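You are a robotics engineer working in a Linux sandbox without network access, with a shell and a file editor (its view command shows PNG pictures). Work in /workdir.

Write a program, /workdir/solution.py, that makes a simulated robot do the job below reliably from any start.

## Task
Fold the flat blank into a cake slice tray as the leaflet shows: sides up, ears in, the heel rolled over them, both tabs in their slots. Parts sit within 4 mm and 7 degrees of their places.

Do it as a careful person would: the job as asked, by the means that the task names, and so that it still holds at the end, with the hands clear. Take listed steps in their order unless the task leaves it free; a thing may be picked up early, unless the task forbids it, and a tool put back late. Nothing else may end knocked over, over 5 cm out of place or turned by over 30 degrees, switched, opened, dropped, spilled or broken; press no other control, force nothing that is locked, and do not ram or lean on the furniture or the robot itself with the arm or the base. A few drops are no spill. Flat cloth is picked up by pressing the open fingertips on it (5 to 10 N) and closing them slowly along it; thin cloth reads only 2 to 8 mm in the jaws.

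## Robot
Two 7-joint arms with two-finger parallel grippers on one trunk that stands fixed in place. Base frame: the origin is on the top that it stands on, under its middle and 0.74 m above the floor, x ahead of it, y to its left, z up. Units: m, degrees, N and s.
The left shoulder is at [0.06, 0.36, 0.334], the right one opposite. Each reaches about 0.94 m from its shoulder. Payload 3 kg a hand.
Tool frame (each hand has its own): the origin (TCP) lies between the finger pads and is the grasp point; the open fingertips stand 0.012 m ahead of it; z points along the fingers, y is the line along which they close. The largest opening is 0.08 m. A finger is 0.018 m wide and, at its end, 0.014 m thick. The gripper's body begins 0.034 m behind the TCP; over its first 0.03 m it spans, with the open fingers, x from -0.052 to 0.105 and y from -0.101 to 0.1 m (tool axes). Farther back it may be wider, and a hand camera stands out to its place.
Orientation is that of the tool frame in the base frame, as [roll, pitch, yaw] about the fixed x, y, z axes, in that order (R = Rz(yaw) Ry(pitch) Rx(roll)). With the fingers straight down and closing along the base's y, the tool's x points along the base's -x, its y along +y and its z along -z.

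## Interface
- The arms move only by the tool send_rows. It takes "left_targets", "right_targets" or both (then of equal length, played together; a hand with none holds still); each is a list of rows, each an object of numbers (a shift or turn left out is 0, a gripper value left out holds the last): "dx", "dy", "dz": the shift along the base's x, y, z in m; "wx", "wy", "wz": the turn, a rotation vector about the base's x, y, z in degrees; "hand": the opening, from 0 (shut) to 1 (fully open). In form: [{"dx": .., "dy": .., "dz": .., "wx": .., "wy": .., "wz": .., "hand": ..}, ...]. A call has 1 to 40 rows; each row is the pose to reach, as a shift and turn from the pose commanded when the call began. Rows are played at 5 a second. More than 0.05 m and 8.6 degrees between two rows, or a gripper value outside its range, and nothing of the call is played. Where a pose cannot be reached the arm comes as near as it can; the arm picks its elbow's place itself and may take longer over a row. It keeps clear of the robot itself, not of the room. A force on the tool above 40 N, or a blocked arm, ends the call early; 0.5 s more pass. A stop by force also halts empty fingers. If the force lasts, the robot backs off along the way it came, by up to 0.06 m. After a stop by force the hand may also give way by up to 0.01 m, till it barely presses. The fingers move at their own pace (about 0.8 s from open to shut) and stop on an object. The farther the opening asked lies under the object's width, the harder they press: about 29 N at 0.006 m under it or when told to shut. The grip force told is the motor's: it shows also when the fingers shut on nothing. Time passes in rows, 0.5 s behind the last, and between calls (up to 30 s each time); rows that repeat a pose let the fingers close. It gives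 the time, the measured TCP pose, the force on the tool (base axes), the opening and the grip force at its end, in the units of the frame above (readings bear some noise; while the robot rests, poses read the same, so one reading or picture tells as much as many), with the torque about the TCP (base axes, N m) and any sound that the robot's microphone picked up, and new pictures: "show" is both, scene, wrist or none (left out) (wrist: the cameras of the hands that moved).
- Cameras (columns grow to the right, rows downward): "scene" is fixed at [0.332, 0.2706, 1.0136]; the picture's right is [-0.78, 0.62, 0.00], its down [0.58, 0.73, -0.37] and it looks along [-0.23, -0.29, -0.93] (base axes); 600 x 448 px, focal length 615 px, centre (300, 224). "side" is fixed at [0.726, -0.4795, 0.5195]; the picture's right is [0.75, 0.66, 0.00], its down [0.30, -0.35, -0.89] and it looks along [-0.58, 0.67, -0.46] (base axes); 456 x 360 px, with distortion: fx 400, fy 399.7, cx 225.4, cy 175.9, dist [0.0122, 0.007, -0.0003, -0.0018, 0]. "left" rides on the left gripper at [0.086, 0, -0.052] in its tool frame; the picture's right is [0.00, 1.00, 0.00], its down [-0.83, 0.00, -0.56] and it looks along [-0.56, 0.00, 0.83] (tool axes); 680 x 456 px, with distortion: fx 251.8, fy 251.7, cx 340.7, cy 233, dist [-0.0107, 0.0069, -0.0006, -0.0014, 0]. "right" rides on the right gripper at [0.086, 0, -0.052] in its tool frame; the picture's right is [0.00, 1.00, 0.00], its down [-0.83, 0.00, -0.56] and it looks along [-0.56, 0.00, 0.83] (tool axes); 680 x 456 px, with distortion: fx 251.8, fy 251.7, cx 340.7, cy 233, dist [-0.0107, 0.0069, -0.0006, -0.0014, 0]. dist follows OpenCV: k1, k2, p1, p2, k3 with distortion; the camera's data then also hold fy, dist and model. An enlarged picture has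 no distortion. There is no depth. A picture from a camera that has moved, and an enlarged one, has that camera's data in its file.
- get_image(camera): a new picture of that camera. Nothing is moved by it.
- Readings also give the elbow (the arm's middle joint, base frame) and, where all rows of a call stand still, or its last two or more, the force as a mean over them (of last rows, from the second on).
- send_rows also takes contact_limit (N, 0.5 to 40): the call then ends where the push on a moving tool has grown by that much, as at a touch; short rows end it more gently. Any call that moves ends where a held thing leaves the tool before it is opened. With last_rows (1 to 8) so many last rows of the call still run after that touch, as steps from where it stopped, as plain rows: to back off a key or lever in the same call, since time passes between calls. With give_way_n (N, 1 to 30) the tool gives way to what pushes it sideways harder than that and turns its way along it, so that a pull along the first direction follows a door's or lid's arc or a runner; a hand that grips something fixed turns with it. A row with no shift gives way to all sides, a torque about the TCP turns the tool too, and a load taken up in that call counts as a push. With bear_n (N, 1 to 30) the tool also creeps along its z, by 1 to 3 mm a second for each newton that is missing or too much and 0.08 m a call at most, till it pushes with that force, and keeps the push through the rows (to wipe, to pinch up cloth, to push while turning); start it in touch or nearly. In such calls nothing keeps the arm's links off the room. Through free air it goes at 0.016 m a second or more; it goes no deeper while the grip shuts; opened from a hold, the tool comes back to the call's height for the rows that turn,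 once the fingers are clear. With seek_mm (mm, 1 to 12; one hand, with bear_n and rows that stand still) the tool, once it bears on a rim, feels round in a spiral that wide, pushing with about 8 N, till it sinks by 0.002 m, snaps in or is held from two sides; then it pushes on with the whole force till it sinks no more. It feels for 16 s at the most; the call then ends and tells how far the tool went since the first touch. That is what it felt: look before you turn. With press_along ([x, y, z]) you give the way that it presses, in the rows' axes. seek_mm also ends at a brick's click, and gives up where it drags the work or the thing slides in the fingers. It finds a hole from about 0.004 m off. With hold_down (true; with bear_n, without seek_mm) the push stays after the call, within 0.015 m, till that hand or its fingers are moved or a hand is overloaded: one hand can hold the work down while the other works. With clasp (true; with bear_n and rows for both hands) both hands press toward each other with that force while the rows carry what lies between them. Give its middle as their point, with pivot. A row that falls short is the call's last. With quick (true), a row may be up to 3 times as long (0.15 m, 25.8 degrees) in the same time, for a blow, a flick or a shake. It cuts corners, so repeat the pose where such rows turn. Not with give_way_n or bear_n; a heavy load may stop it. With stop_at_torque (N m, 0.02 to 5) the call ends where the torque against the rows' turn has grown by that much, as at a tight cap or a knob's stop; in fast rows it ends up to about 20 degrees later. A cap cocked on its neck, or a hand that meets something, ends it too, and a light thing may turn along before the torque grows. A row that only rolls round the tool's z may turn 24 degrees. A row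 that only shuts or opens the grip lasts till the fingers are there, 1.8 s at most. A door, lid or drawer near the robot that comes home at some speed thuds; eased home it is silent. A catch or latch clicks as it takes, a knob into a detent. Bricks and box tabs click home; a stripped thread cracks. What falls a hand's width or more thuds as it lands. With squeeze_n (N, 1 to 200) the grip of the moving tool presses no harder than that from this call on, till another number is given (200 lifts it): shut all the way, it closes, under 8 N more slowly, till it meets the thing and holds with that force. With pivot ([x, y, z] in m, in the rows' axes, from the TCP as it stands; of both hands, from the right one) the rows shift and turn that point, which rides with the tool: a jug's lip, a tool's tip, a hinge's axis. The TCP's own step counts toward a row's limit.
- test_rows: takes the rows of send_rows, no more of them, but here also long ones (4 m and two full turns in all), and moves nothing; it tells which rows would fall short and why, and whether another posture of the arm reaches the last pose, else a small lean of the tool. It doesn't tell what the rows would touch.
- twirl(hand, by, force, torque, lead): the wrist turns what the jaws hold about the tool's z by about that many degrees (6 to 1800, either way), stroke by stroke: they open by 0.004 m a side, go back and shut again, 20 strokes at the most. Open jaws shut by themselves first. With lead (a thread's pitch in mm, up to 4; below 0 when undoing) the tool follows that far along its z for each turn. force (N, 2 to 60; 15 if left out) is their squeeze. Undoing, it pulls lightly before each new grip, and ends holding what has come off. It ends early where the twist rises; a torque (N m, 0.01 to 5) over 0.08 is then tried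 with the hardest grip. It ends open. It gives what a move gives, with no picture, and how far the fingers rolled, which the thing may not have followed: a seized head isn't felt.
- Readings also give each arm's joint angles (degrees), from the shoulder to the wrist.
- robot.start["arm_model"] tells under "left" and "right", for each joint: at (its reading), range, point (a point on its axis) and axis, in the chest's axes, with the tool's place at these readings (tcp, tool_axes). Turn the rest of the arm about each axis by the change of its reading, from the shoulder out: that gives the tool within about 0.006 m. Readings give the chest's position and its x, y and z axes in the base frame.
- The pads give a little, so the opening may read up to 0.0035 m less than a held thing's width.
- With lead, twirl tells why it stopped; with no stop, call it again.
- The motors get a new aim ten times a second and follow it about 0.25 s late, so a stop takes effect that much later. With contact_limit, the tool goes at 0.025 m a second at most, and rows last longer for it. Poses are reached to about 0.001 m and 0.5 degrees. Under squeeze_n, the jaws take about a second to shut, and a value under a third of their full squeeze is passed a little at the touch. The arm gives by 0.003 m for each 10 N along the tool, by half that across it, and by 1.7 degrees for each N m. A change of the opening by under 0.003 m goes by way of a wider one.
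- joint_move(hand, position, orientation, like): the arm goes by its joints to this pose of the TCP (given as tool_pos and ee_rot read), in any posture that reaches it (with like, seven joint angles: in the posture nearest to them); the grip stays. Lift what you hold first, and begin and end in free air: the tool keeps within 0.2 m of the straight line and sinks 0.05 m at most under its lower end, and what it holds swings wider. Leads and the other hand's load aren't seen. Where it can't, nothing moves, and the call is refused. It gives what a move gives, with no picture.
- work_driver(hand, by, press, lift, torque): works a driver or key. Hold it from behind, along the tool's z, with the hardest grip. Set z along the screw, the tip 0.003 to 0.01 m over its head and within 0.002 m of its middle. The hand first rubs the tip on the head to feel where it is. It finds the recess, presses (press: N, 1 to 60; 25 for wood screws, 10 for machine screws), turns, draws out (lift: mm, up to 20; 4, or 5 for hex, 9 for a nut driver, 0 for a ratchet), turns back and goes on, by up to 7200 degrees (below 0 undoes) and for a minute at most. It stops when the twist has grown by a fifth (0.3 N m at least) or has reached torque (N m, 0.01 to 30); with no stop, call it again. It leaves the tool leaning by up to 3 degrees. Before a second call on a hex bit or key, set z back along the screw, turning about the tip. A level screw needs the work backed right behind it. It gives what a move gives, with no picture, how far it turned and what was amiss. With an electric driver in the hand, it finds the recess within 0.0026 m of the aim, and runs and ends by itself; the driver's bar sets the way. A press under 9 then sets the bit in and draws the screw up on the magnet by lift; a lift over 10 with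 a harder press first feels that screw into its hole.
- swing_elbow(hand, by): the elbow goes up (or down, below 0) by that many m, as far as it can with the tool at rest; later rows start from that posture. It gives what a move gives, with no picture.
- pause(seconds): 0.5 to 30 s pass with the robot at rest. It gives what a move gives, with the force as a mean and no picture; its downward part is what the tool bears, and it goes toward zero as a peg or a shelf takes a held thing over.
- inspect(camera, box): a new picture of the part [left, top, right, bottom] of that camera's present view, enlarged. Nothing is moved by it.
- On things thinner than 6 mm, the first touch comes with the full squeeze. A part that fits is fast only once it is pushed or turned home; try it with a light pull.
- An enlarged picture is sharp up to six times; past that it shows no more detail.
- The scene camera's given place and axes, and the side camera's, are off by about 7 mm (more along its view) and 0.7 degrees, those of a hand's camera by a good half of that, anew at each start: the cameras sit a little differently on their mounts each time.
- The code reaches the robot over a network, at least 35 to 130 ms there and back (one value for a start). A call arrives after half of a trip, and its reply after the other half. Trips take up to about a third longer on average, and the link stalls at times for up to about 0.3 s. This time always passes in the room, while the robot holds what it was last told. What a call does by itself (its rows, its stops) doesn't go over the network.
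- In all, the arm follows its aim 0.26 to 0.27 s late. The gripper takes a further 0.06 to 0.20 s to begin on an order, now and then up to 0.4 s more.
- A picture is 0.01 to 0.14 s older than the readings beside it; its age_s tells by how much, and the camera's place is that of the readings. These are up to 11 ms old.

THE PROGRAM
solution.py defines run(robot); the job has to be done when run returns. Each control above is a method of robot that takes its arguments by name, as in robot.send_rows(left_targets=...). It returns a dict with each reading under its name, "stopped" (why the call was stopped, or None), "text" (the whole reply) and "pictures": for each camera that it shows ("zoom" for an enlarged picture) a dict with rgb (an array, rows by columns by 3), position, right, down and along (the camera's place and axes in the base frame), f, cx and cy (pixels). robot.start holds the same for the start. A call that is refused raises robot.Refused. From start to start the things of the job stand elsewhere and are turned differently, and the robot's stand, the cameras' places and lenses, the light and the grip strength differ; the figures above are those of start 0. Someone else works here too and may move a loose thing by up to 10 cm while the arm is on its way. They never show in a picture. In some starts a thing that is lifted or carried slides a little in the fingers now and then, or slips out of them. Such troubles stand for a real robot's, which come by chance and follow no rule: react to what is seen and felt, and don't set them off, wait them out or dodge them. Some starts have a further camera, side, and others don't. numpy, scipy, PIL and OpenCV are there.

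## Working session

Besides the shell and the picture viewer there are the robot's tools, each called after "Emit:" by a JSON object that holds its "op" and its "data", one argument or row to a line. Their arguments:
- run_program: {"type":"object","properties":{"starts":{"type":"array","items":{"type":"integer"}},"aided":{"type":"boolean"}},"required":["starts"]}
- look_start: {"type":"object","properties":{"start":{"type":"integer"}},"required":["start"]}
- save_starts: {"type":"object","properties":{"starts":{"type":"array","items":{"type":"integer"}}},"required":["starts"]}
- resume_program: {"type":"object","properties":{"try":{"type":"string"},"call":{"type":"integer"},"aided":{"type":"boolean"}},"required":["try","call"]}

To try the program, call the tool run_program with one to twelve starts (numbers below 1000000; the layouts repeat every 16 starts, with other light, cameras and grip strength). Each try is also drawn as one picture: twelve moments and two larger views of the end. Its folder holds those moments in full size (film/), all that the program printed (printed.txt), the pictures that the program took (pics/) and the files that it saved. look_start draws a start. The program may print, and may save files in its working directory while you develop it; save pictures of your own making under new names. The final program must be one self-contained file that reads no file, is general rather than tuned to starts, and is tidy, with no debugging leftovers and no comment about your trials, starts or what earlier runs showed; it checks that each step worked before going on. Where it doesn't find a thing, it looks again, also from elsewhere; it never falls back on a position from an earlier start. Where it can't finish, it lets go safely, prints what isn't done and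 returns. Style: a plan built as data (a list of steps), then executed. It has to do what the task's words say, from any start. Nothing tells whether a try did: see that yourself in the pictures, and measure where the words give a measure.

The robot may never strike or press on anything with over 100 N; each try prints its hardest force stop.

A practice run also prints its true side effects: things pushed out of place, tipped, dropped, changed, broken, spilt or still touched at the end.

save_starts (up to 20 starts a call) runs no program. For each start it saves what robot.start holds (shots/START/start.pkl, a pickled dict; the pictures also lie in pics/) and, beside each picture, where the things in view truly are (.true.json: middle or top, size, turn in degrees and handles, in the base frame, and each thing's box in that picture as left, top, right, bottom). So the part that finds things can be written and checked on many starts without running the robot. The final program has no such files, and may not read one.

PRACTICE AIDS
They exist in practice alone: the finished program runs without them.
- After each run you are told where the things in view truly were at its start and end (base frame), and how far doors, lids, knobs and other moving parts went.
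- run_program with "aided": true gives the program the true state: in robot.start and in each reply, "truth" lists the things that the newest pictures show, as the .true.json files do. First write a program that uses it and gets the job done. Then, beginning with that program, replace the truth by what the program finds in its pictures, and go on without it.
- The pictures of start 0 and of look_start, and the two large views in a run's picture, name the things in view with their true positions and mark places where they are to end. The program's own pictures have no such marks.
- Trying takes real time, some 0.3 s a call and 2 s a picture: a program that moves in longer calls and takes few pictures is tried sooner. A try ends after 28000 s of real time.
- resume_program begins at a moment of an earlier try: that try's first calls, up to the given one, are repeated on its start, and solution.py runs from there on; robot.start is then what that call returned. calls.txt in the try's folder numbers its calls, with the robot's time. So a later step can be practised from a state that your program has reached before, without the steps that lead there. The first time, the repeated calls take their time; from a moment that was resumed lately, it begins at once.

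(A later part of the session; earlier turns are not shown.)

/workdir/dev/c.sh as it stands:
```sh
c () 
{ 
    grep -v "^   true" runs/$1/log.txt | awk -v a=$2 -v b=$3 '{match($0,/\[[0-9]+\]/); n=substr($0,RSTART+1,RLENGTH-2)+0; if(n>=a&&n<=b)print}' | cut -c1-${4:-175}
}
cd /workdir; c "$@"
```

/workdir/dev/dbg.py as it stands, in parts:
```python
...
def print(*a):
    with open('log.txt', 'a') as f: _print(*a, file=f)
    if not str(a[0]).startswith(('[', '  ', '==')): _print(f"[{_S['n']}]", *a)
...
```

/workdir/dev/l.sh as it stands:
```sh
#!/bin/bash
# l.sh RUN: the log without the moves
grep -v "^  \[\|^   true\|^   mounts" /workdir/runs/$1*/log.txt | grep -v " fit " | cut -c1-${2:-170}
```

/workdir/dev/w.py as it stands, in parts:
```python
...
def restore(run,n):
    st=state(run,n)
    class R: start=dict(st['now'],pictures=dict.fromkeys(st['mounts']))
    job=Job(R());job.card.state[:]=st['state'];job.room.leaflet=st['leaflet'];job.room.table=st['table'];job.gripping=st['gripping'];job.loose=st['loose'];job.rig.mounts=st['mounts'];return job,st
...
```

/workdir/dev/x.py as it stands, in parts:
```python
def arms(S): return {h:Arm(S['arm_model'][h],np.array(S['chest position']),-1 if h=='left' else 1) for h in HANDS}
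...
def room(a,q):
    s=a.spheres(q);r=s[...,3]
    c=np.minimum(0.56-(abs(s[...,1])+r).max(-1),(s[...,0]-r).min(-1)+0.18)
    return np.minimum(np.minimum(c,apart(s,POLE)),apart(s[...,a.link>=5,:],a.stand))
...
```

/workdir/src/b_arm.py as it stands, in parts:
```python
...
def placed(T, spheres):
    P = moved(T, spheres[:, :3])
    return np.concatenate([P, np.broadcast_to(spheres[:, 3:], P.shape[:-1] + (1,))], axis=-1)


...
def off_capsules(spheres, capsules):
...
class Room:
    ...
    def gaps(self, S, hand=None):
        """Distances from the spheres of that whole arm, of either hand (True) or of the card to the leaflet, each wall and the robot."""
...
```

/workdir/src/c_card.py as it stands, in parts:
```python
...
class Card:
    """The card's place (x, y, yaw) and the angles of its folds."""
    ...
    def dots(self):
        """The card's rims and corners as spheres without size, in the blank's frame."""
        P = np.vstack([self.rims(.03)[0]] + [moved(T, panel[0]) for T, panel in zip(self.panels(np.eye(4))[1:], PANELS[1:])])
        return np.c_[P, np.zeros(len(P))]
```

Emit:
{"op": "run_program", "data": {
  "starts": [2,14,15,37],
  "aided": true
}}

```text
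start 2: the program ran to its end; ended at 950 s after 482 calls; force stops 0; side effects: none; picture: runs/070_start2/film.png
truly, at the start (base frame, m): cake slice blank middle [0.086, -0.157, 0.001], turned -87.0 degrees; leaflet middle [0.376, -0.102, 0.133], turned -85.0 degrees
truly, at the end (base frame, m): cake slice blank middle [0.257, -0.31, 0.001], turned -160.0 degrees; cake slice blank wall top middle [0.228, -0.23, 0.061], turned to 87.3 degrees (shut 90.0, open 0.0); cake slice blank inner wall middle [0.229, -0.233, 0.033], turned to 92.0 degrees (shut 90.0, open 0.0); cake slice blank heel wall middle [0.227, -0.228, 0.031], turned to 90.2 degrees (shut 90.0, open 0.0); cake slice blank right ear middle [0.196, -0.242, 0.031], turned to 106.9 degrees (shut 107.0, open 0.0); cake slice blank left ear middle [0.26, -0.218, 0.031], turned to 107.0 degrees (shut 107.0, open 0.0); cake slice blank right side middle [0.229, -0.322, 0.031], turned to 87.4 degrees (shut 90.0, open 0.0); cake slice blank left side middle [0.285, -0.301, 0.031], turned to 88.2 degrees (shut 90.0, open 0.0); leaflet middle [0.376, -0.102, 0.133], turned -85.0 degrees; letter y block middle [0.05, -0.59, 0.012], turned 93.0 degrees; letter e block middle [0.06, -0.66, 0.012], turned -80.0 degrees; letter k block middle [-0.03, -0.58, 0.012], turned -82.0 degrees; letter b block middle [-0.02, -0.65, 0.012], turned -96.0 degrees
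truly, parts that move: cake slice blank left side turns from 90 (shut) to 0 (open) degrees: -0 at the start, -0 to 118.3 on the way, 88.2 at the end; cake slice blank right side turns from 90 (shut) to 0 (open) degrees: -0 at the start, -0 to 118.1 on the way, 87.4 at the end; cake slice blank left ear turns from 107 (shut) to 0 (open) degrees: -0 at the start, -0 to 128 on the way, 107 at the end; cake slice blank heel wall turns from 90 (shut) to 0 (open) degrees: -0 at the start, -0.1 to 90.8 on the way, 90.2 at the end; cake slice blank right ear turns from 107 (shut) to 0 (open) degrees: -0 at the start, -2.5 to 107 on the way, 106.9 at the end; cake slice blank wall top turns from 90 (shut) to 0 (open) degrees: -0 at the start, -0.1 to 102.7 on the way, 87.3 at the end; cake slice blank inner wall turns from 90 (shut) to 0 (open) degrees: -0 at the start, -0.1 to 104.7 on the way, 92 at the end
[289] REFUSED joint_move was refused: it found no way there; nothing moved {'left': [65, 2, 1, 152, -56, 38, 30], 'right': [104, 15, -54, 149, -150, -25, 104]} left [83.0, 1.0, -23.0, 151.0, -82.0, 21.0, 48.0] [ 0.28  -0.026  0.146]
[316] turn the left ear in: the ear does not stay in
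[481] the tray is folded

start 14: the program ran to its end; ended at 720 s after 393 calls; force stops 0; side effects: none; picture: runs/070_start14/film.png
truly, at the start (base frame, m): cake slice blank middle [0.076, -0.194, 0.001], turned 124.0 degrees; leaflet middle [0.409, 0.026, 0.133], turned -81.0 degrees; cake slice blank left ear middle [0.208, -0.213, 0.001], turned to -0.0 degrees (shut 107.0, open 0.0); letter e block middle [0.11, -0.61, 0.012], turned -80.0 degrees; cake slice blank inner wall middle [0.225, -0.092, 0.001], turned to -0.0 degrees (shut 90.0, open 0.0); cake slice blank left side middle [0.1, -0.247, 0.001], turned to -0.0 degrees (shut 90.0, open 0.0); cake slice blank wall top middle [0.2, -0.109, 0.001], turned to -0.0 degrees (shut 90.0, open 0.0); letter k block middle [0.02, -0.53, 0.012], turned -82.0 degrees; letter b block middle [0.03, -0.6, 0.012], turned -96.0 degrees; cake slice blank heel wall middle [0.173, -0.127, 0.001], turned to -0.0 degrees (shut 90.0, open 0.0)
truly, at the end (base frame, m): cake slice blank middle [0.272, -0.199, 0.001], turned -160.0 degrees; cake slice blank wall top middle [0.244, -0.12, 0.061], turned to 87.1 degrees (shut 90.0, open 0.0); cake slice blank inner wall middle [0.245, -0.122, 0.033], turned to 92.2 degrees (shut 90.0, open 0.0); cake slice blank heel wall middle [0.243, -0.117, 0.031], turned to 90.5 degrees (shut 90.0, open 0.0); cake slice blank right ear middle [0.211, -0.131, 0.031], turned to 106.9 degrees (shut 107.0, open 0.0); cake slice blank left ear middle [0.275, -0.108, 0.03], turned to 107.2 degrees (shut 107.0, open 0.0); cake slice blank right side middle [0.244, -0.211, 0.031], turned to 86.4 degrees (shut 90.0, open 0.0); cake slice blank left side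 middle [0.3, -0.191, 0.031], turned to 89.2 degrees (shut 90.0, open 0.0); leaflet middle [0.411, 0.027, 0.133], turned -81.0 degrees; letter e block middle [0.11, -0.61, 0.012], turned -80.0 degrees; letter k block middle [0.02, -0.53, 0.012], turned -82.0 degrees; letter b block middle [0.03, -0.6, 0.012], turned -96.0 degrees
truly, parts that move: cake slice blank left ear turns from 107 (shut) to 0 (open) degrees: -0 at the start, -0 to 107.2 on the way, 107.2 at the end; cake slice blank inner wall turns from 90 (shut) to 0 (open) degrees: -0 at the start, -0 to 106.8 on the way, 92.2 at the end; cake slice blank left side turns from 90 (shut) to 0 (open) degrees: -0 at the start, -0 to 117.9 on the way, 89.2 at the end; cake slice blank wall top turns from 90 (shut) to 0 (open) degrees: -0 at the start, -0 to 102.1 on the way, 87.1 at the end; cake slice blank heel wall turns from 90 (shut) to 0 (open) degrees: -0 at the start, -0.1 to 90.7 on the way, 90.5 at the end; cake slice blank right ear turns from 107 (shut) to 0 (open) degrees: -0 at the start, -0 to 107 on the way, 106.9 at the end; cake slice blank right side turns from 90 (shut) to 0 (open) degrees: -0 at the start, -0 to 115.9 on the way, 86.4 at the end
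[13] measure the blank and the cameras: the left arm does not get to its posture
[335] raise the heel wall: the sides are not between the fingers (gap 0.008 m)
[393] the tray is folded

start 15: the program ran to its end; ended at 479 s after 221 calls; force stops 0; side effects: none; picture: runs/070_start15/film.png
truly, at the start (base frame, m): cake slice blank middle [0.191, 0.053, 0.001], turned -26.0 degrees; cake slice blank right ear middle [0.23, -0.075, 0.001], turned to -0.0 degrees (shut 107.0, open 0.0); cake slice blank right side middle [0.248, 0.037, 0.001], turned to -0.0 degrees (shut 90.0, open 0.0); letter k block middle [0.23, 0.48, 0.012], turned 98.0 degrees
truly, at the end (base frame, m): cake slice blank middle [0.254, 0.212, 0.001], turned -21.0 degrees; cake slice blank wall top middle [0.224, 0.133, 0.061], turned to 87.3 degrees (shut 90.0, open 0.0); cake slice blank inner wall middle [0.225, 0.135, 0.033], turned to 92.0 degrees (shut 90.0, open 0.0); cake slice blank heel wall middle [0.223, 0.13, 0.031], turned to 90.1 degrees (shut 90.0, open 0.0); cake slice blank right ear middle [0.256, 0.121, 0.031], turned to 106.9 degrees (shut 107.0, open 0.0); cake slice blank left ear middle [0.192, 0.145, 0.031], turned to 106.9 degrees (shut 107.0, open 0.0); cake slice blank right side middle [0.282, 0.203, 0.031], turned to 88.3 degrees (shut 90.0, open 0.0); cake slice blank left side middle [0.227, 0.224, 0.031], turned to 87.9 degrees (shut 90.0, open 0.0); letter k block middle [0.23, 0.48, 0.012], turned 98.0 degrees; letter y block middle [0.15, 0.49, 0.012], turned -87.0 degrees; letter b block middle [0.22, 0.55, 0.012], turned 84.0 degrees; letter e block middle [0.14, 0.56, 0.012], turned 100.0 degrees; leaflet middle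 [-0.172, 0.027, 0.133], turned 87.0 degrees
truly, parts that move: cake slice blank right ear turns from 107 (shut) to 0 (open) degrees: -0 at the start, -0 to 107.4 on the way, 106.9 at the end; cake slice blank right side turns from 90 (shut) to 0 (open) degrees: -0 at the start, -0 to 117.8 on the way, 88.3 at the end; cake slice blank heel wall turns from 90 (shut) to 0 (open) degrees: -0 at the start, -0.1 to 90.9 on the way, 90.1 at the end; cake slice blank left ear turns from 107 (shut) to 0 (open) degrees: -0 at the start, -0 to 107.3 on the way, 106.9 at the end; cake slice blank wall top turns from 90 (shut) to 0 (open) degrees: -0 at the start, -0 to 102.9 on the way, 87.3 at the end; cake slice blank left side turns from 90 (shut) to 0 (open) degrees: -0 at the start, -0 to 119.5 on the way, 87.9 at the end; cake slice blank inner wall turns from 90 (shut) to 0 (open) degrees: -0 at the start, -0 to 101.7 on the way, 92 at the end
[221] the tray is folded

start 37: the program ran to its end; ended at 540 s after 280 calls; force stops 0; side effects: none; picture: runs/070_start37/film.png
truly, at the start (base frame, m): cake slice blank middle [0.139, 0.013, 0.001], turned 2.0 degrees; leaflet middle [0.41, -0.126, 0.133], turned -103.0 degrees; cake slice blank right ear middle [0.232, -0.082, 0.001], turned to -0.0 degrees (shut 107.0, open 0.0); cake slice blank inner wall middle [0.144, -0.167, 0.001], turned to -0.0 degrees (shut 90.0, open 0.0); cake slice blank wall top middle [0.144, -0.137, 0.001], turned to -0.0 degrees (shut 90.0, open 0.0)
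truly, at the end (base frame, m): cake slice blank middle [0.336, 0.129, 0.001], turned -49.0 degrees; cake slice blank wall top middle [0.273, 0.073, 0.061], turned to 87.5 degrees (shut 90.0, open 0.0); cake slice blank inner wall middle [0.274, 0.075, 0.033], turned to 91.8 degrees (shut 90.0, open 0.0); cake slice blank heel wall middle [0.271, 0.071, 0.031], turned to 90.2 degrees (shut 90.0, open 0.0); cake slice blank right ear middle [0.295, 0.048, 0.031], turned to 106.9 degrees (shut 107.0, open 0.0); cake slice blank left ear middle [0.25, 0.099, 0.031], turned to 106.9 degrees (shut 107.0, open 0.0); cake slice blank right side middle [0.357, 0.108, 0.031], turned to 88.3 degrees (shut 90.0, open 0.0); cake slice blank left side middle [0.317, 0.153, 0.031], turned to 87.5 degrees (shut 90.0, open 0.0); leaflet middle [0.411, -0.128, 0.133], turned -103.0 degrees
truly, parts that move: cake slice blank right ear turns from 107 (shut) to 0 (open) degrees: -0 at the start, -0 to 107.5 on the way, 106.9 at the end; cake slice blank inner wall turns from 90 (shut) to 0 (open) degrees: -0 at the start, -0 to 104.7 on the way, 91.8 at the end; cake slice blank wall top turns from 90 (shut) to 0 (open) degrees: -0 at the start, -0 to 102.2 on the way, 87.5 at the end; cake slice blank right side turns from 90 (shut) to 0 (open) degrees: -0 at the start, -0 to 117.8 on the way, 88.3 at the end; cake slice blank heel wall turns from 90 (shut) to 0 (open) degrees: -0 at the start, -0.1 to 90.9 on the way, 90.2 at the end; cake slice blank left side turns from 90 (shut) to 0 (open) degrees: -0 at the start, -0 to 117 on the way, 87.5 at the end; cake slice blank left ear turns from 107 (shut) to 0 (open) degrees: -0 at the start, -0 to 107.2 on the way, 106.9 at the end
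[280] the tray is folded
```

```bash
cd /workdir; dev/c.sh 070_start14 0 16 200; dev/l.sh 070_start14 200 | tail -32;  dev/c.sh 070_start14 285 345 200 | awk '!/ fit /||!s[$1]++'
```

```text
== [0] find the blank and the leaflet t 7
  [1] send l n2 p 283.5 -40.7 320.2 F -0.4 0.4 0.2 g 80.0/0
  [2] send r n3 p 146.4 -450.3 319.0 F 0.4 0.9 1.0 g 80.2/0
[4] leaflet [0.312 0.013] 9 score 0.88
[4] find_card [  0.139  -0.143 214.667] score 0.80
[4] find_card [  0.139  -0.143 214.667] score 0.80
== [4] measure the blank and the cameras t 21
  [5] join l n0 p -6.0 -17.8 189.3 F -0.9 -1.1 -0.1 g 80.0/0 q [53, 2, 28, 138, -1, 40, -38] dq 19
  [6] join l n0 p -6.2 -17.6 189.4 F -0.0 0.1 0.8 g 80.0/0 q [53, 2, 28, 138, -1, 40, -38] dq 19
  [7] join l n0 p -6.2 -17.6 189.4 F 0.4 0.3 0.0 g 80.0/0 q [53, 2, 28, 138, -1, 40, -38] dq 9
  [8] join l n0 p -6.2 -17.6 189.4 F 0.1 -0.1 -0.3 g 80.0/0 q [53, 2, 28, 138, -1, 40, -38] dq 19
  [9] join r n0 p -90.5 327.5 458.0 F 0.9 -0.3 0.3 g 80.2/0 q [0, -40, 0, 135, 0, 85, 0] dq 0
  [10] join l n0 p -6.1 -17.7 189.4 F 0.6 -0.3 0.6 g 80.0/0 q [53, 2, 28, 138, -1, 40, -38] dq 19
  [11] join l n0 p -6.2 -17.6 189.4 F -0.5 -0.0 -0.3 g 80.0/0 q [53, 2, 28, 138, -1, 40, -38] dq 19
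  [12] join l n0 p -6.1 -17.7 189.4 F -0.2 0.5 -0.1 g 80.0/0 q [53, 2, 28, 138, -1, 40, -38] dq 9
  [13] join l n0 p -6.2 -17.6 189.4 F -0.2 0.0 0.1 g 80.0/0 q [53, 2, 28, 138, -1, 40, -38] dq 19
measure the blank and the cameras: the left arm does not get to its posture
[15] leaflet [0.312 0.018] 8 score 0.91
   mounts {'scene': [0.71, -1.91, -1.78, 0.31, 0.24, 0.03], 'right': [-0.93, 0.2, -0.74, 0.02, -0.06, 0.01], 'left': [0.5, -1.04, 4.5, -0.37, -0.12, 0.13], 'side': [-0.23, 0.73, -2.04, 0.03, 0.0, 0.09
raise the heel wall: the sides are not between the fingers (gap 0.008 m)
the tray is folded
[186] leg left way 1/9 steps 10/16 to [ 0.187 -0.147] -155 q [44, 34, 27, 117, -11, 39, 58]
[199] setup ears of 1: None t 630
[199] leg left way 1/9 steps 10/16 to [ 0.203 -0.123] -115 q [80, 23, -9, 132, 29, 28, 66]
[209] setup ears of 1: None t 653
[209] leg left way 1/9 steps 9/12 to [ 0.227 -0.13 ] -85 q [119, 25, -45, 141, 63, 28, 73]
[222] find_card [   0.207   -0.113 -117.561] score 0.27
[222] setup ears of 1: None t 685
[222] leg left way 4/9 steps 9/10 to [ 0.242 -0.131] -75 q [119, 25, -44, 141, 65, 26, -98]
[236] find_card [   0.218   -0.102 -107.551] score 0.17
[236] setup ears of 1: None t 719
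[236] leg left way 4/9 steps 9/10 to [ 0.242 -0.131] -75 q [119, 25, -44, 142, 65, 26, -97]
[248] find_card [   0.219   -0.108 -107.575] score 0.24
[248] setup ears of 1: None t 748
[248] leg left way 4/9 steps 9/9 to [ 0.25  -0.132] -70 q [119, 25, -44, 142, 65, 25, -96]
[260] find_card [  0.229  -0.116 -99.776] score 0.37
[260] setup ears of 1: None t 774
[260] leg left way 4/9 steps 7/7 to [ 0.25  -0.132] -70 q [119, 25, -44, 142, 66, 23, -84]
[270] setup ears of 1: ease 11 merit 2 [ 0.249 -0.133] -71 tip right -90 way 1 [[56, 12, -55, 152, -154, -23, 49], [115, 17, -43, 143, 26, 27, 69]] t 797
== [294] turn the right ear in t 872
== [302] raise the heel wall t 902
[302] setup heel of 1: ease 11 merit 8 [ 0.246 -0.127] -71 tip right -90 way 1 [[23, 20, -22, 156, -124, -9, 19], [60, 1, 9, 149, 0, 30, 88]] t 902
raise the heel wall: the sides are not between the fingers (gap 0.008 m)
[341] leaflet [0.312 0.023] 8 score 0.63
== [343] raise the heel wall t 1006
[343] setup heel of 1: ease 10 merit 1 [ 0.243 -0.119] -70 tip right -90 way 1 [[60, 12, -55, 152, -154, -23, 51], [59, 0, 9, 150, 0, 30, 88]] t 1006
[343] setup heel of 30133: ease 10 merit 1 [ 0.243 -0.119] -70 tip right -90 way 1 [[60, 12, -55, 152, -154, -23, 51], [59, 0, 9, 150, 0, 30, 88]] t 1020
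[343] setup heel of 1: ease 10 merit 1 [ 0.243 -0.119] -70 tip right -90 way 1 [[60, 12, -55, 152, -154, -23, 51], [59, 0, 9, 150, 0, 30, 88]] t 1020
== [371] roll the heel over the ears t 1108
== [373] press the tabs into their slots t 1121
== [382] take the hands off t 1143
== [393] see that the tray holds t 1157
the tray is folded
  [285] send r n1 p 165.1 1.2 14.3 F 4.8 -1.2 11.2 g 13.1/8
  [286] send r n1 p 164.6 1.3 14.1 F 3.1 0.0 22.3 g 13.0/9
[288] fit 0.2475 -0.1273 -71.4 moved [-5.74 1.379] -0.2 folds [90 91 0 0 0 0 0] agree 0.48 65 stray 0.01 doubt 0.2 0.3 0.1 | err 1.0 -0.9 -0.4 true [91 90 0 0 0 1 0]
  [289] send l n6 p -66.6 83.5 43.2 F 0.6 0.5 -0.2 g 79.7/0
  [290] send l n39 p -71.6 35.7 40.1 F 0.5 -0.5 0.1 g 79.7/0
  [291] send l n2 p -71.9 35.7 91.1 F 0.4 0.2 -0.1 g 79.7/0
  [292] send l n2 p -59.4 0.7 90.3 F 0.7 -0.2 0.3 g 79.7/0
[294] fit 0.2444 -0.1277 -70.3 moved [-0.639 -3.041] 1.1 folds [90 90 90 0 0 0 0] agree 0.44 54 stray 0.01 doubt 0.3 0.3 0.2 | err 1.0 -0.5 -0.3 true [92 90 88 0 0 1 0]
== [294] turn the right ear in t 872
[296] fit 0.2444 -0.1275 -70.2 moved [-0.157 0.09 ] 0.1 folds [90 91 90 0 0 0 0] agree 0.45 55 stray 0.01 doubt 0.3 0.3 0.2 | err 0.8 -0.2 -0.2 true [92 90 88 0 0 1 0]
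  [297] send l n6 p -67.1 -81.9 40.8 F 0.1 0.7 -0.1 g 79.7/0
  [298] send l n39 p -72.5 -38.0 42.5 F -0.1 -0.5 -0.1 g 79.7/0
  [299] send l n2 p -72.5 -37.6 90.2 F 1.0 -0.6 -0.3 g 79.7/0
  [300] send l n2 p -60.4 -0.2 90.5 F 0.1 0.9 -0.6 g 79.7/0
[302] fit 0.2463 -0.1267 -70.9 moved [-0.158 2.016] -0.7 folds [90 91 90 90 0 0 0] agree 0.42 57 stray 0.01 doubt 0.2 0.3 0.1 | err 1.3 -0.6 0.1 true [92 90 88 88 0 1 0]
== [302] raise the heel wall t 902
[302] setup heel of 1: ease 11 merit 8 [ 0.246 -0.127] -71 tip right -90 way 1 [[23, 20, -22, 156, -124, -9, 19], [60, 1, 9, 149, 0, 30, 88]] t 902
  [303] join l n0 p -74.9 -11.7 103.2 F 0.3 -0.4 0.0 g 79.7/0 q [84, 8, -14, 146, 11, 28, 80] dq 2
  [304] join l n0 p -80.0 -0.4 140.3 F -0.2 -0.0 -1.0 g 79.7/0 q [66, 1, 3, 149, 0, 31, 87] dq 5
[306] fit 0.2465 -0.1266 -71.2 moved [0.025 0.25 ] -0.2 folds [89 91 90 90 0 0 0] agree 0.58 59 stray 0.01 doubt 0.2 0.4 0.1 | err 1.3 -0.7 -0.2 true [92 90 88 88 0 1 0]
  [307] send r n1 p 170.9 0.6 15.8 F -0.3 0.2 -0.1 g 11.9/9
  [308] send r n5 p 171.2 0.6 15.8 F 0.3 -0.7 -0.3 g 44.3/0
  [309] send r n1 p 170.6 0.4 18.8 F -0.4 -0.6 1.1 g 44.3/1
  [310] send r n1 p 171.0 0.6 16.2 F 0.1 0.6 -0.2 g 44.3/0
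  [311] send r n1 p 170.9 0.7 13.1 F -0.4 0.4 0.9 g 44.3/0
  [312] send r n1 p 171.5 1.0 9.8 F 0.2 -0.8 0.2 g 44.3/0
  [313] send r n1 p 171.1 1.6 8.1 F 0.3 -0.2 5.6 g 44.1/1
  [314] send r n1 p 171.0 1.6 7.9 F 1.0 -0.0 10.3 g 44.1/1
  [315] send r n1 p 170.8 1.7 7.8 F 0.1 0.3 15.2 g 44.1/1
[317] fit 0.2443 -0.1194 -70.9 moved [-7.591 0.313] 0.3 folds [62 63 90 90 0 0 0] agree 0.68 80 stray 0.00 doubt 0.2 0.3 0.1 | err 0.0 0.0 0.1 true [62 63 88 88 0 1 0]
  [318] send l n4 p -142.7 13.2 73.9 F -0.3 0.2 -0.6 g 0.0/22
  [319] send l n3 p -144.6 12.4 6.9 F -0.2 -1.3 -0.3 g 0.0/23
  [320] send l n3 p -142.0 10.7 3.2 F 0.2 0.0 -0.4 g 0.0/23
  [321] send l n1 p -141.0 10.5 1.4 F 0.5 -0.5 -0.9 g 0.0/23
  [322] send l n1 p -141.3 10.5 1.4 F -0.0 -0.6 -0.2 g 0.0/23
  [323] send l n1 p -140.9 10.6 0.4 F -0.1 -0.4 -0.9 g 0.0/23
  [324] send l n6 bear p -138.4 10.3 0.0 F -4.9 0.5 1.0 g 0.0/23
  [325] send l n22 bear p -132.9 10.1 28.5 F -4.0 0.3 0.8 g 0.0/23
  [326] send l n22 bear p -111.1 10.4 52.7 F -1.6 0.2 1.0 g 0.0/23
  [327] send l n4 p -122.6 11.3 57.0 F 1.1 -0.3 0.6 g 0.0/22
  [328] send l n4 p -145.5 11.4 50.1 F 0.7 0.9 -0.6 g 0.0/23
[330] fit 0.2434 -0.1190 -70.3 moved [-0.604 -0.759] 0.6 folds [62 62 90 90 0 12 6] agree 0.31 60 stray 0.00 doubt 0.4 0.5 0.3 | err -0.6 0.2 0.7 true [62 62 88 88 0 12 6]
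  [331] send l n4 p -144.8 12.4 6.6 F 0.4 0.6 1.6 g 0.0/22
  [332] send l n40 p -48.1 -1.5 77.3 F -1.0 1.4 0.4 g 14.5/0
  [333] send l n23 p -11.7 1.2 57.6 F -0.4 1.1 1.6 g 69.9/1
  [334] send r n1 p 180.1 -0.5 16.4 F -0.2 -0.2 -0.6 g 44.5/0
  [335] send r n5 p 179.7 -0.4 16.8 F 0.1 -0.3 0.2 g 8.4/20
  [336] send l n4 p -12.4 1.6 141.1 F -0.7 -0.4 -0.8 g 69.8/0
  [337] send r n5 p 179.7 -0.4 16.7 F 0.4 -0.0 -0.2 g 79.6/0
  [338] send r n2 p 214.1 -1.5 18.1 F 0.7 1.1 0.2 g 79.6/0
  [339] send r n3 p 213.0 -1.9 88.6 F 0.5 0.1 -0.2 g 79.6/0
[341] leaflet [0.312 0.023] 8 score 0.63
[343] fit 0.2427 -0.1190 -70.4 moved [-0.303 -0.632] -0.1 folds [57 58 86 90 61 80 20] agree 1.02 96 stray 0.01 doubt 0.4 0.4 0.1 | err 0.1 -1.0 -0.4 true [58 58 88 88 37 41 9]
== [343] raise the heel wall t 1006
[343] setup heel of 1: ease 10 merit 1 [ 0.243 -0.119] -70 tip right -90 way 1 [[60, 12, -55, 152, -154, -23, 51], [59, 0, 9, 150, 0, 30, 88]] t 1006
[343] setup heel of 30133: ease 10 merit 1 [ 0.243 -0.119] -70 tip right -90 way 1 [[60, 12, -55, 152, -154, -23, 51], [59, 0, 9, 150, 0, 30, 88]] t 1020
[343] setup heel of 1: ease 10 merit 1 [ 0.243 -0.119] -70 tip right -90 way 1 [[60, 12, -55, 152, -154, -23, 51], [59, 0, 9, 150, 0, 30, 88]] t 1020
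  [344] join r n0 p 199.8 0.3 89.6 F -0.8 0.6 0.3 g 79.6/0 q [60, 12, -56, 152, -154, -23, 50] dq 1
  [345] join l n0 p -79.8 -0.2 140.7 F 0.6 -0.0 0.4 g 69.8/0 q [60, 0, 9, 150, 0, 30, 88] dq 0
```

View /workdir/runs/070_start14/film.png

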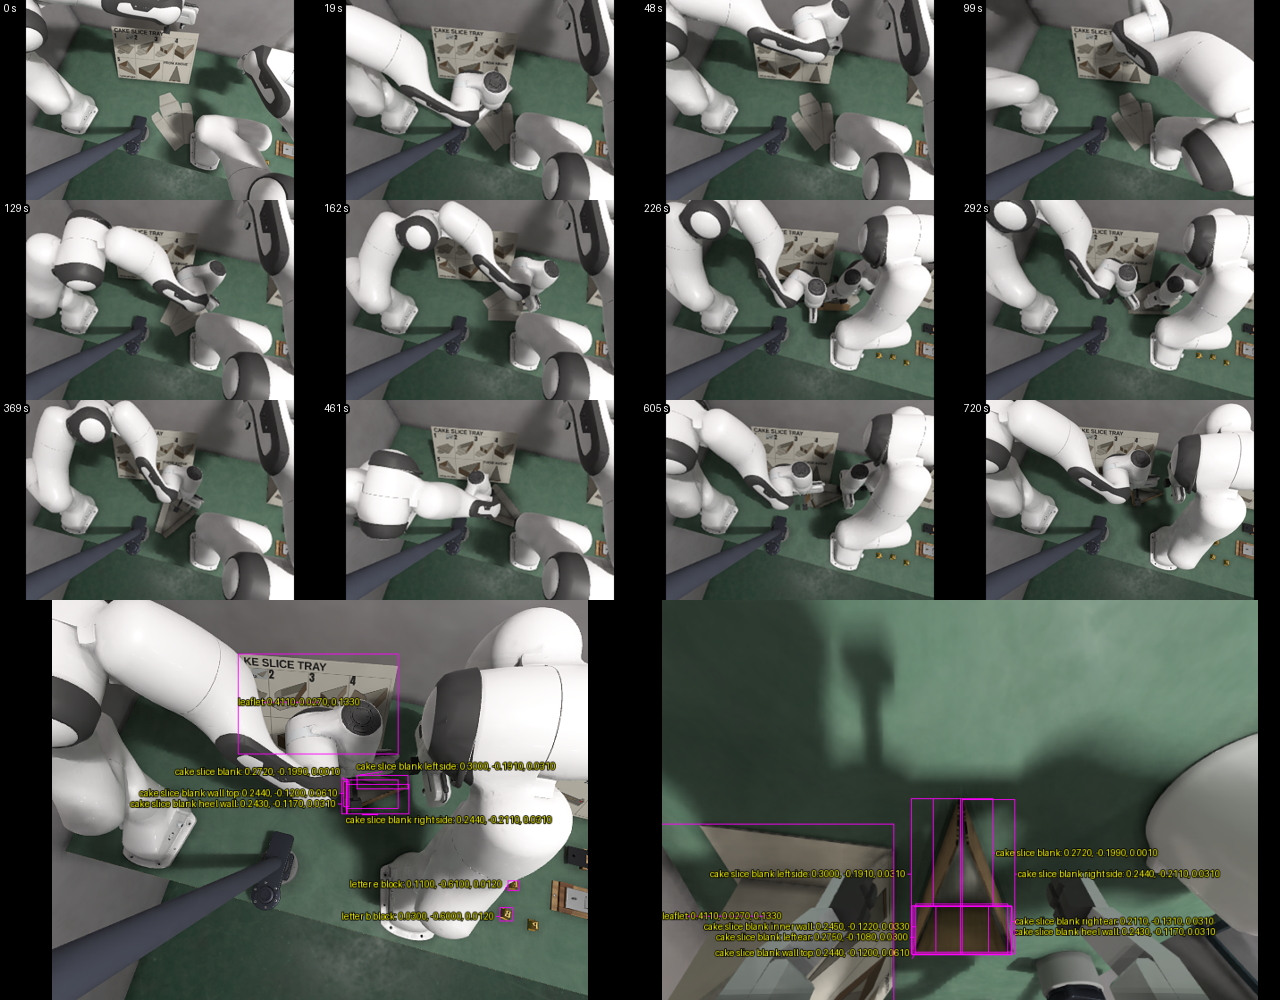

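```bash
cd /workdir; dev/c.sh 070_start14 209 270 230 | awk '!/ fit /||s[$1]++<1||/stray 0.0[0-4]/' | awk '!/ fit /||t[$1]++<2' | grep -v "find_card"; cat > dev/creep.py <<'EOF'
import re,sys,glob
for f in sorted(sum([glob.glob(f'/workdir/runs/{r}*/log.txt') for r in sys.argv[1:]],[])):
    L=open(f).read().split('\n');out=[];last=None;seen=set();on=False
    for l in L:
        if l.startswith('=='): 
            on=any(k in l for k in ('ear in','raise')); 
            if on: out.append('|'+l.split()[2]+l.split()[4][0])
        m=re.match(r'  \[(\d+)\] send (\w) n1 p (1[5-9]\d\.\d) (\S+) (\S+) F .* g (\S+)/',l)
        if m and float(m[5])<16: last=m
        m=re.match(r'\[(\d+)\] fit .* moved \[\s*(\S+)\s+(\S+?)\s*\].* err (\S+) ',l)
        if on and m and last and m[1] not in seen and int(m[1])-int(last[1])==2:
            seen.add(m[1]);out.append(f"{float(last[3])-float(m[2])+float(m[4]):.0f}(g{float(last[6]):.0f})")
    print(f.split('/')[3],' '.join(out))
EOF
python3 dev/creep.py 065 066 068 069 070
```

```text
[209] fit 0.1996 -0.1113 -126.6 moved [-9.293 -7.004] -11.5 folds [60 58 0 0 0 0 0] agree 0.48 58 stray 0.00 doubt 0.2 0.3 0.2 | err 1.8 1.8 0.4 true [60 56 0 0 0 1 0]
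[209] setup ears of 1: None t 653
[209] leg left way 1/9 steps 9/12 to [ 0.227 -0.13 ] -85 q [119, 25, -45, 141, 63, 28, 73]
  [210] join l n0 p -36.5 13.4 90.8 F 0.8 -0.1 -0.4 g 79.4/0 q [94, 14, -22, 143, 41, 22, 98] dq 3
  [211] join l n0 p -41.0 3.2 65.4 F 0.1 -0.0 -0.3 g 79.4/0 q [111, 22, -38, 141, 57, 26, 80] dq 3
  [212] join l n0 p -42.2 0.1 60.5 F 0.5 1.3 0.0 g 79.4/0 q [120, 26, -46, 141, 64, 29, 72] dq 1
[213] fit 0.1993 -0.1109 -126.6 moved [-0.224 -0.459] -0.0 folds [60 57 0 0 0 0 0] agree 0.46 69 stray 0.00 doubt 0.3 0.3 0.2 | err 1.6 1.3 0.4 true [59 56 0 0 0 1 0]
  [214] send l n4 p -41.4 -0.0 6.1 F 1.1 -0.6 0.4 g 79.4/0
  [215] send l n1 p -41.1 0.9 4.6 F 0.5 -0.2 -0.5 g 79.4/0
  [216] send l n1 p -41.4 0.9 3.6 F -3.1 0.6 6.4 g 79.4/0
  [217] send l n1 p -41.4 0.9 3.6 F -2.6 1.0 6.0 g 79.4/0
  [218] send l n1 p -41.4 0.9 3.6 F -0.3 2.4 8.1 g 79.4/0
  [219] send l n25 p -31.5 6.2 3.4 F 2.2 -1.9 10.8 g 79.0/0
  [220] send l n1 p -41.7 2.4 3.7 F -1.0 -0.5 1.3 g 79.5/0
  [221] send l n3 p -42.4 2.2 70.9 F -0.7 -0.2 0.2 g 79.5/0
[222] fit 0.2256 -0.1282 -88.3 moved [-2.509 0.418] -2.7 folds [60 57 0 0 0 0 0] agree 0.04 8 stray 0.20 doubt 1.8 1.5 2.1 | err -6.7 65.2 28.7 true [58 44 0 0 0 0 0]
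[222] fit 0.2059 -0.1165 -116.5 moved [3.224 0.684] 1.0 folds [59 58 0 0 0 0 0] agree 0.50 68 stray 0.01 doubt 0.2 0.4 0.2 | err 2.5 1.1 0.5 true [58 44 0 0 0 0 0]
[222] setup ears of 1: None t 685
[222] leg left way 4/9 steps 9/10 to [ 0.242 -0.131] -75 q [119, 25, -44, 141, 65, 26, -98]
  [223] join l n0 p -9.9 14.1 80.2 F -0.4 -0.2 0.1 g 79.5/0 q [122, 25, -44, 139, 63, 20, 38] dq 3
  [224] join l n0 p -18.8 19.7 78.9 F 0.2 0.3 -0.1 g 79.5/0 q [123, 26, -46, 139, 64, 23, -32] dq 1
  [225] join l n0 p -48.8 19.1 69.6 F 0.1 -0.2 0.1 g 79.5/0 q [115, 23, -42, 141, 60, 23, -84] dq 5
  [226] join l n0 p -42.1 0.1 60.0 F -0.2 0.6 0.0 g 79.5/0 q [115, 23, -40, 142, 61, 24, -96] dq 5
[227] fit 0.2064 -0.1151 -116.7 moved [-1.135 -0.061] -0.0 folds [56 43 0 0 0 0 0] agree 0.66 93 stray 0.00 doubt 0.2 0.2 0.1 | err 1.1 0.8 0.3 true [58 44 0 0 0 0 0]
  [228] send l n4 p -41.7 -0.6 7.4 F 1.0 0.3 0.0 g 79.5/0
  [229] send l n1 p -41.2 0.2 5.2 F 0.1 -0.5 0.0 g 79.5/0
  [230] send l n1 p -41.9 -0.6 3.5 F 0.7 0.4 2.4 g 79.5/0
  [231] send l n1 p -41.9 -0.6 3.4 F -0.1 -1.4 6.3 g 79.5/0
  [232] send l n1 p -41.9 -0.6 3.3 F -0.8 -1.1 9.9 g 79.5/0
  [233] send l n25 p -31.2 10.9 3.5 F 1.3 -2.9 11.4 g 79.2/0
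  [234] send l n1 p -42.2 1.7 3.8 F 0.2 -1.3 1.1 g 79.4/0
  [235] send l n4 p -42.6 2.2 90.1 F 0.0 -0.3 -1.1 g 79.3/0
[236] fit 0.2409 -0.1360 -77.0 moved [ 3.241 -1.154] -1.5 folds [56 43 0 0 0 0 0] agree 0.03 6 stray 0.28 doubt 0.8 0.6 0.6 | err -10.5 89.5 38.0 true [58 44 0 0 0 0 0]
[236] fit 0.2121 -0.1133 -115.1 moved [12.216 -1.95 ] -7.5 folds [55 45 0 0 0 0 0] agree 1.01 99 stray 0.00 doubt 0.1 0.2 0.1 | err -0.4 -0.2 -0.1 true [58 44 0 0 0 0 0]
[236] setup ears of 1: None t 719
[236] leg left way 4/9 steps 9/10 to [ 0.242 -0.131] -75 q [119, 25, -44, 142, 65, 26, -97]
  [237] join l n0 p -38.7 2.7 68.5 F 0.0 -0.1 0.6 g 79.3/0 q [117, 22, -42, 142, 59, 22, -83] dq 4
  [238] join l n0 p -42.1 0.1 60.4 F -1.0 0.5 -0.4 g 79.3/0 q [114, 23, -40, 142, 62, 23, -96] dq 5
[239] fit 0.2125 -0.1141 -115.1 moved [0.566 0.72 ] 0.0 folds [56 44 0 0 0 0 0] agree 0.63 91 stray 0.00 doubt 0.2 0.2 0.1 | err 0.1 0.5 -0.1 true [58 44 0 0 0 0 0]
  [240] send l n4 p -42.6 1.3 5.7 F 0.8 0.7 0.0 g 79.3/0
  [241] send l n1 p -42.2 0.7 3.9 F -0.1 0.0 -1.1 g 79.3/0
  [242] send l n1 p -42.1 0.7 3.5 F -0.8 0.4 5.0 g 79.4/0
  [243] send l n1 p -42.1 0.7 3.4 F -2.1 -0.5 7.5 g 79.4/0
  [244] send l n1 p -42.1 0.7 3.4 F -2.2 0.5 8.0 g 79.4/0
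  [245] send l n24 p -28.8 7.0 3.5 F 2.2 -0.7 11.3 g 79.0/0
  [246] send l n1 p -43.3 1.1 3.7 F 0.5 0.3 0.9 g 79.3/0
  [247] send l n4 p -43.5 1.6 90.5 F 0.4 -0.8 0.3 g 79.3/0
[248] fit 0.2421 -0.1305 -76.7 moved [-1.137 1.519] -1.1 folds [56 43 0 0 0 0 0] agree 0.02 5 stray 0.28 doubt 1.0 4.5 0.8 | err -10.9 83.6 36.3 true [57 44 0 0 0 0 0]
[248] fit 0.2154 -0.1118 -112.7 moved [ 5.258 -2.408] -5.1 folds [55 45 0 0 0 0 0] agree 0.98 99 stray 0.00 doubt 0.1 0.2 0.1 | err -0.7 0.4 0.3 true [57 44 0 0 0 0 0]
[248] setup ears of 1: None t 748
[248] leg left way 4/9 steps 9/9 to [ 0.25  -0.132] -70 q [119, 25, -44, 142, 65, 25, -96]
  [249] join l n0 p -37.7 3.0 70.5 F -0.6 0.5 -0.4 g 79.3/0 q [117, 22, -42, 143, 59, 21, -77] dq 5
  [250] join l n0 p -39.5 1.7 65.4 F -0.8 0.4 -0.3 g 79.3/0 q [115, 22, -41, 142, 60, 22, -86] dq 5
  [251] join l n0 p -41.6 0.1 60.4 F -1.2 -0.1 -1.0 g 79.3/0 q [113, 22, -39, 142, 61, 23, -93] dq 6
[252] fit 0.2156 -0.1128 -112.7 moved [0.839 0.48 ] -0.0 folds [57 44 0 0 0 0 0] agree 0.68 89 stray 0.00 doubt 0.2 0.2 0.1 | err 0.2 0.9 0.3 true [57 44 0 0 0 0 0]
  [253] send l n4 p -43.7 1.3 5.0 F -0.5 -0.3 0.0 g 79.3/0
  [254] send l n1 p -43.0 0.7 4.0 F -0.3 1.0 0.6 g 79.3/0
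  [255] send l n1 p -43.0 0.7 3.8 F -0.6 -0.5 5.5 g 79.1/0
  [256] send l n1 p -42.9 0.6 3.7 F -2.1 0.5 7.8 g 79.1/0
  [257] send l n26 p -26.5 8.5 3.2 F 1.4 -2.9 9.6 g 79.6/0
  [258] send l n1 p -43.0 1.8 4.2 F 0.5 0.8 -0.9 g 79.7/0
  [259] send l n4 p -42.5 1.0 88.8 F 0.2 -0.6 -1.0 g 79.7/0
[260] fit 0.2482 -0.1322 -72.2 moved [0.206 0.84 ] -1.8 folds [57 44 0 0 0 0 0] agree 0.04 9 stray 0.22 doubt 0.9 3.9 0.6 | err 2.7 62.4 27.8 true [57 46 0 0 0 1 0]
[260] fit 0.2290 -0.1162 -100.0 moved [-0.185 -0.164] -0.2 folds [57 46 0 0 0 0 0] agree 1.10 110 stray 0.00 doubt 0.1 0.2 0.1 | err 0.4 -0.1 0.0 true [57 46 0 0 0 1 0]
[260] setup ears of 1: None t 774
[260] leg left way 4/9 steps 7/7 to [ 0.25  -0.132] -70 q [119, 25, -44, 142, 66, 23, -84]
  [261] join l n0 p -41.6 0.3 60.3 F -0.4 0.1 1.1 g 79.7/0 q [114, 23, -39, 142, 63, 20, -82] dq 5
[262] fit 0.2296 -0.1164 -100.0 moved [0.073 0.6 ] -0.0 folds [57 45 0 0 0 0 0] agree 0.77 97 stray 0.00 doubt 0.1 0.2 0.1 | err 0.5 0.4 -0.0 true [57 46 0 0 0 1 0]
  [263] send l n4 p -42.7 -1.4 7.5 F 0.1 0.6 -0.1 g 79.7/0
  [264] send l n1 p -42.4 -1.3 4.7 F 0.4 -0.6 0.4 g 79.7/0
  [265] send l n1 p -42.1 0.0 3.6 F -0.8 -0.1 2.6 g 79.7/0
  [266] send l n1 p -42.1 0.0 3.5 F -1.8 -2.0 9.4 g 79.7/0
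  [267] send l n18 p -24.2 1.2 3.5 F 1.4 -1.1 8.2 g 79.6/0
  [268] send l n1 p -42.3 0.2 3.7 F 0.5 0.1 -0.5 g 79.6/0
  [269] send l n4 p -41.9 -0.6 89.9 F 0.3 -0.3 0.0 g 79.7/0
[270] fit 0.2489 -0.1328 -71.3 moved [ 0.226 -0.373] -0.9 folds [57 46 0 0 0 0 0] agree 1.04 96 stray 0.00 doubt 0.1 0.2 0.1 | err 0.6 -0.2 -0.3 true [57 46 0 0 0 1 0]
[270] setup ears of 1: ease 11 merit 2 [ 0.249 -0.133] -71 tip right -90 way 1 [[56, 12, -55, 152, -154, -23, 49], [115, 17, -43, 143, 26, 27, 69]] t 797
065_start1 |turnl 162(g18) |turnr 164(g17) |raiseh 169(g44) |raiseh 171(g44) 166(g19)
065_start2 
065_start4 |turnl 163(g17) |turnr |raiseh 171(g44) 168(g18)
065_start6 |turnl 166(g15) |turnr 167(g15) |raiseh 172(g44) 171(g16)
066_start2 
066_start3 |turnl 165(g16) |turnr |raiseh 170(g44) |raiseh 171(g44)
066_start7 |turnl 167(g15) |turnr 168(g15) |raiseh 173(g44) 173(g15)
066_start8 |turnl 166(g16) |turnr |raiseh 171(g44) 168(g18)
068_start10 |turnl 165(g16) |turnr 165(g16) |raiseh 172(g44) 168(g18)
068_start2 
068_start3 |turnl 164(g17) |turnr 164(g17) |raiseh |raiseh 169(g44) 168(g16)
068_start9 |turnl 167(g15) |turnr |turnr 164(g17) |raiseh 165(g44) 163(g22) |raiseh 172(g44) 172(g15)
069_start11 |turnl 164(g17) |turnr |raiseh 169(g42) 162(g21) |raiseh 162(g44) 162(g21)
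069_start12 |turnl 166(g16) |turnr |raiseh 170(g44) 167(g18)
069_start13 |turnl |turnl 166(g16) |turnr |turnr 166(g16) |raiseh 174(g44) 171(g15)
069_start2 
070_start14 |turnl 171(g13) |turnr |raiseh 178(g44) |raiseh 171(g44) 165(g19)
070_start15 |turnl 164(g17) |turnr |raiseh 169(g44) 165(g19)
070_start2 |turnl 164(g17) |turnl 164(g17) |turnr |raiseh 170(g44) 167(g18)
070_start37 |turnl 167(g14) |turnr |raiseh 173(g44) 173(g14)
```

```bash
cd /workdir; cat > /tmp/a.py <<'EOF'
exec(open('/workdir/dev/w.py').read())
job,st=restore('070_start14',302);room=job.room;arm=job.rig.arms['right'];print(arm.points[0])
for p,f in (((0.1993,-0.1109,-126.6),(59,56)),((0.2064,-0.1151,-116.7),(58,44)),((0.2121,-0.1133,-115.1),(58,44)),((0.2154,-0.1118,-112.7),(57,44)),((0.2290,-0.1162,-100.0),(57,46)),((0.2154,-0.1118,-112.7),(57,57))):
    c=Card(p,(*f,0,0,0,0,0));S=placed(c.frame,c.dots())
    d=off_capsules(S[:,None],arm.stand);i=d.argmin()
    print(p,f,(np.array(room.gaps(S))*1000).round(),S[i,:3],np.hypot(*(S[i,:2]-arm.points[0][:2])).round(3))
EOF
python3 /tmp/a.py; grep -n "" runs/070_start14/calls.txt | sed -n '222,232p' | cut -c1-120; ls runs/070_start14/pics | grep png | tr '\n' ' '
```

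```text
[ 0.06  -0.36   0.334]
(0.1993, -0.1109, -126.6) (59, 56) [ 17. 262. 245. 491. 222.  24.] [ 0.114 -0.278  0.053] 0.099
(0.2064, -0.1151, -116.7) (58, 44) [ 22. 283. 239. 489. 205.  25.] [ 0.083 -0.264  0.043] 0.099
(0.2121, -0.1133, -115.1) (58, 44) [ 19. 293. 233. 487. 206.  27.] [ 0.093 -0.266  0.043] 0.1
(0.2154, -0.1118, -112.7) (57, 44) [ 19. 303. 229. 484. 205.  27.] [ 0.103 -0.269  0.043] 0.101
(0.229, -0.1162, -100.0) (57, 46) [ 21. 330. 217. 488. 196.  42.] [ 0.156 -0.294  0.045] 0.116
(0.2154, -0.1118, -112.7) (57, 57) [ 19. 314. 229. 484. 205.  30.] [ 0.114 -0.27   0.052] 0.105
222:222 420.3 s get_image
223:223 427.0 s joint_move
224:224 429.4 s joint_move
225:225 431.4 s joint_move
226:226 432.5 s joint_move
227:227 432.6 s get_image
228:228 434.1 s send_rows
229:229 434.9 s send_rows
230:230 435.7 s send_rows
231:231 436.5 s send_rows
232:232 437.3 s send_rows
000_left.png 000_right.png 000_scene.png 000_side.png 004_scene.png 005_side.png 018_scene.png 019_side.png 020_left.png 021_right.png 023_left.png 027_left.png 031_left.png 040_right.png 043_right.png 045_right.png 046_scene.png 047_side.png 055_left.png 069_left.png 073_left.png 083_left.png 088_left.png 099_left.png 109_right.png 110_left.png 118_left.png 119_right.png 135_left.png 136_right.png 144_right.png 145_left.png 162_right.png 163_left.png 169_left.png 170_right.png 183_left.png 184_right.png 192_right.png 193_left.png 206_left.png 217_left.png 219_left.png 230_left.png 233_left.png 241_left.png 245_left.png 255_left.png 260_left.png 270_left.png 273_left.png 283_left.png 287_left.png 295_left.png 298_left.png 306_left.png 315_left.png 316_right.png 324_left.png 325_right.png 331_left.png 332_right.png 333_left.png 334_right.png 339_left.png 340_right.png 343_left.png 344_right.png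 355_left.png 356_right.png 368_left.png 369_right.png 380_scene.png 381_side.png 382_left.png 383_right.png 386_left.png 387_right.png 400_left.png 401_right.png 411_left.png 412_right.png 434_left.png 435_right.png 
```

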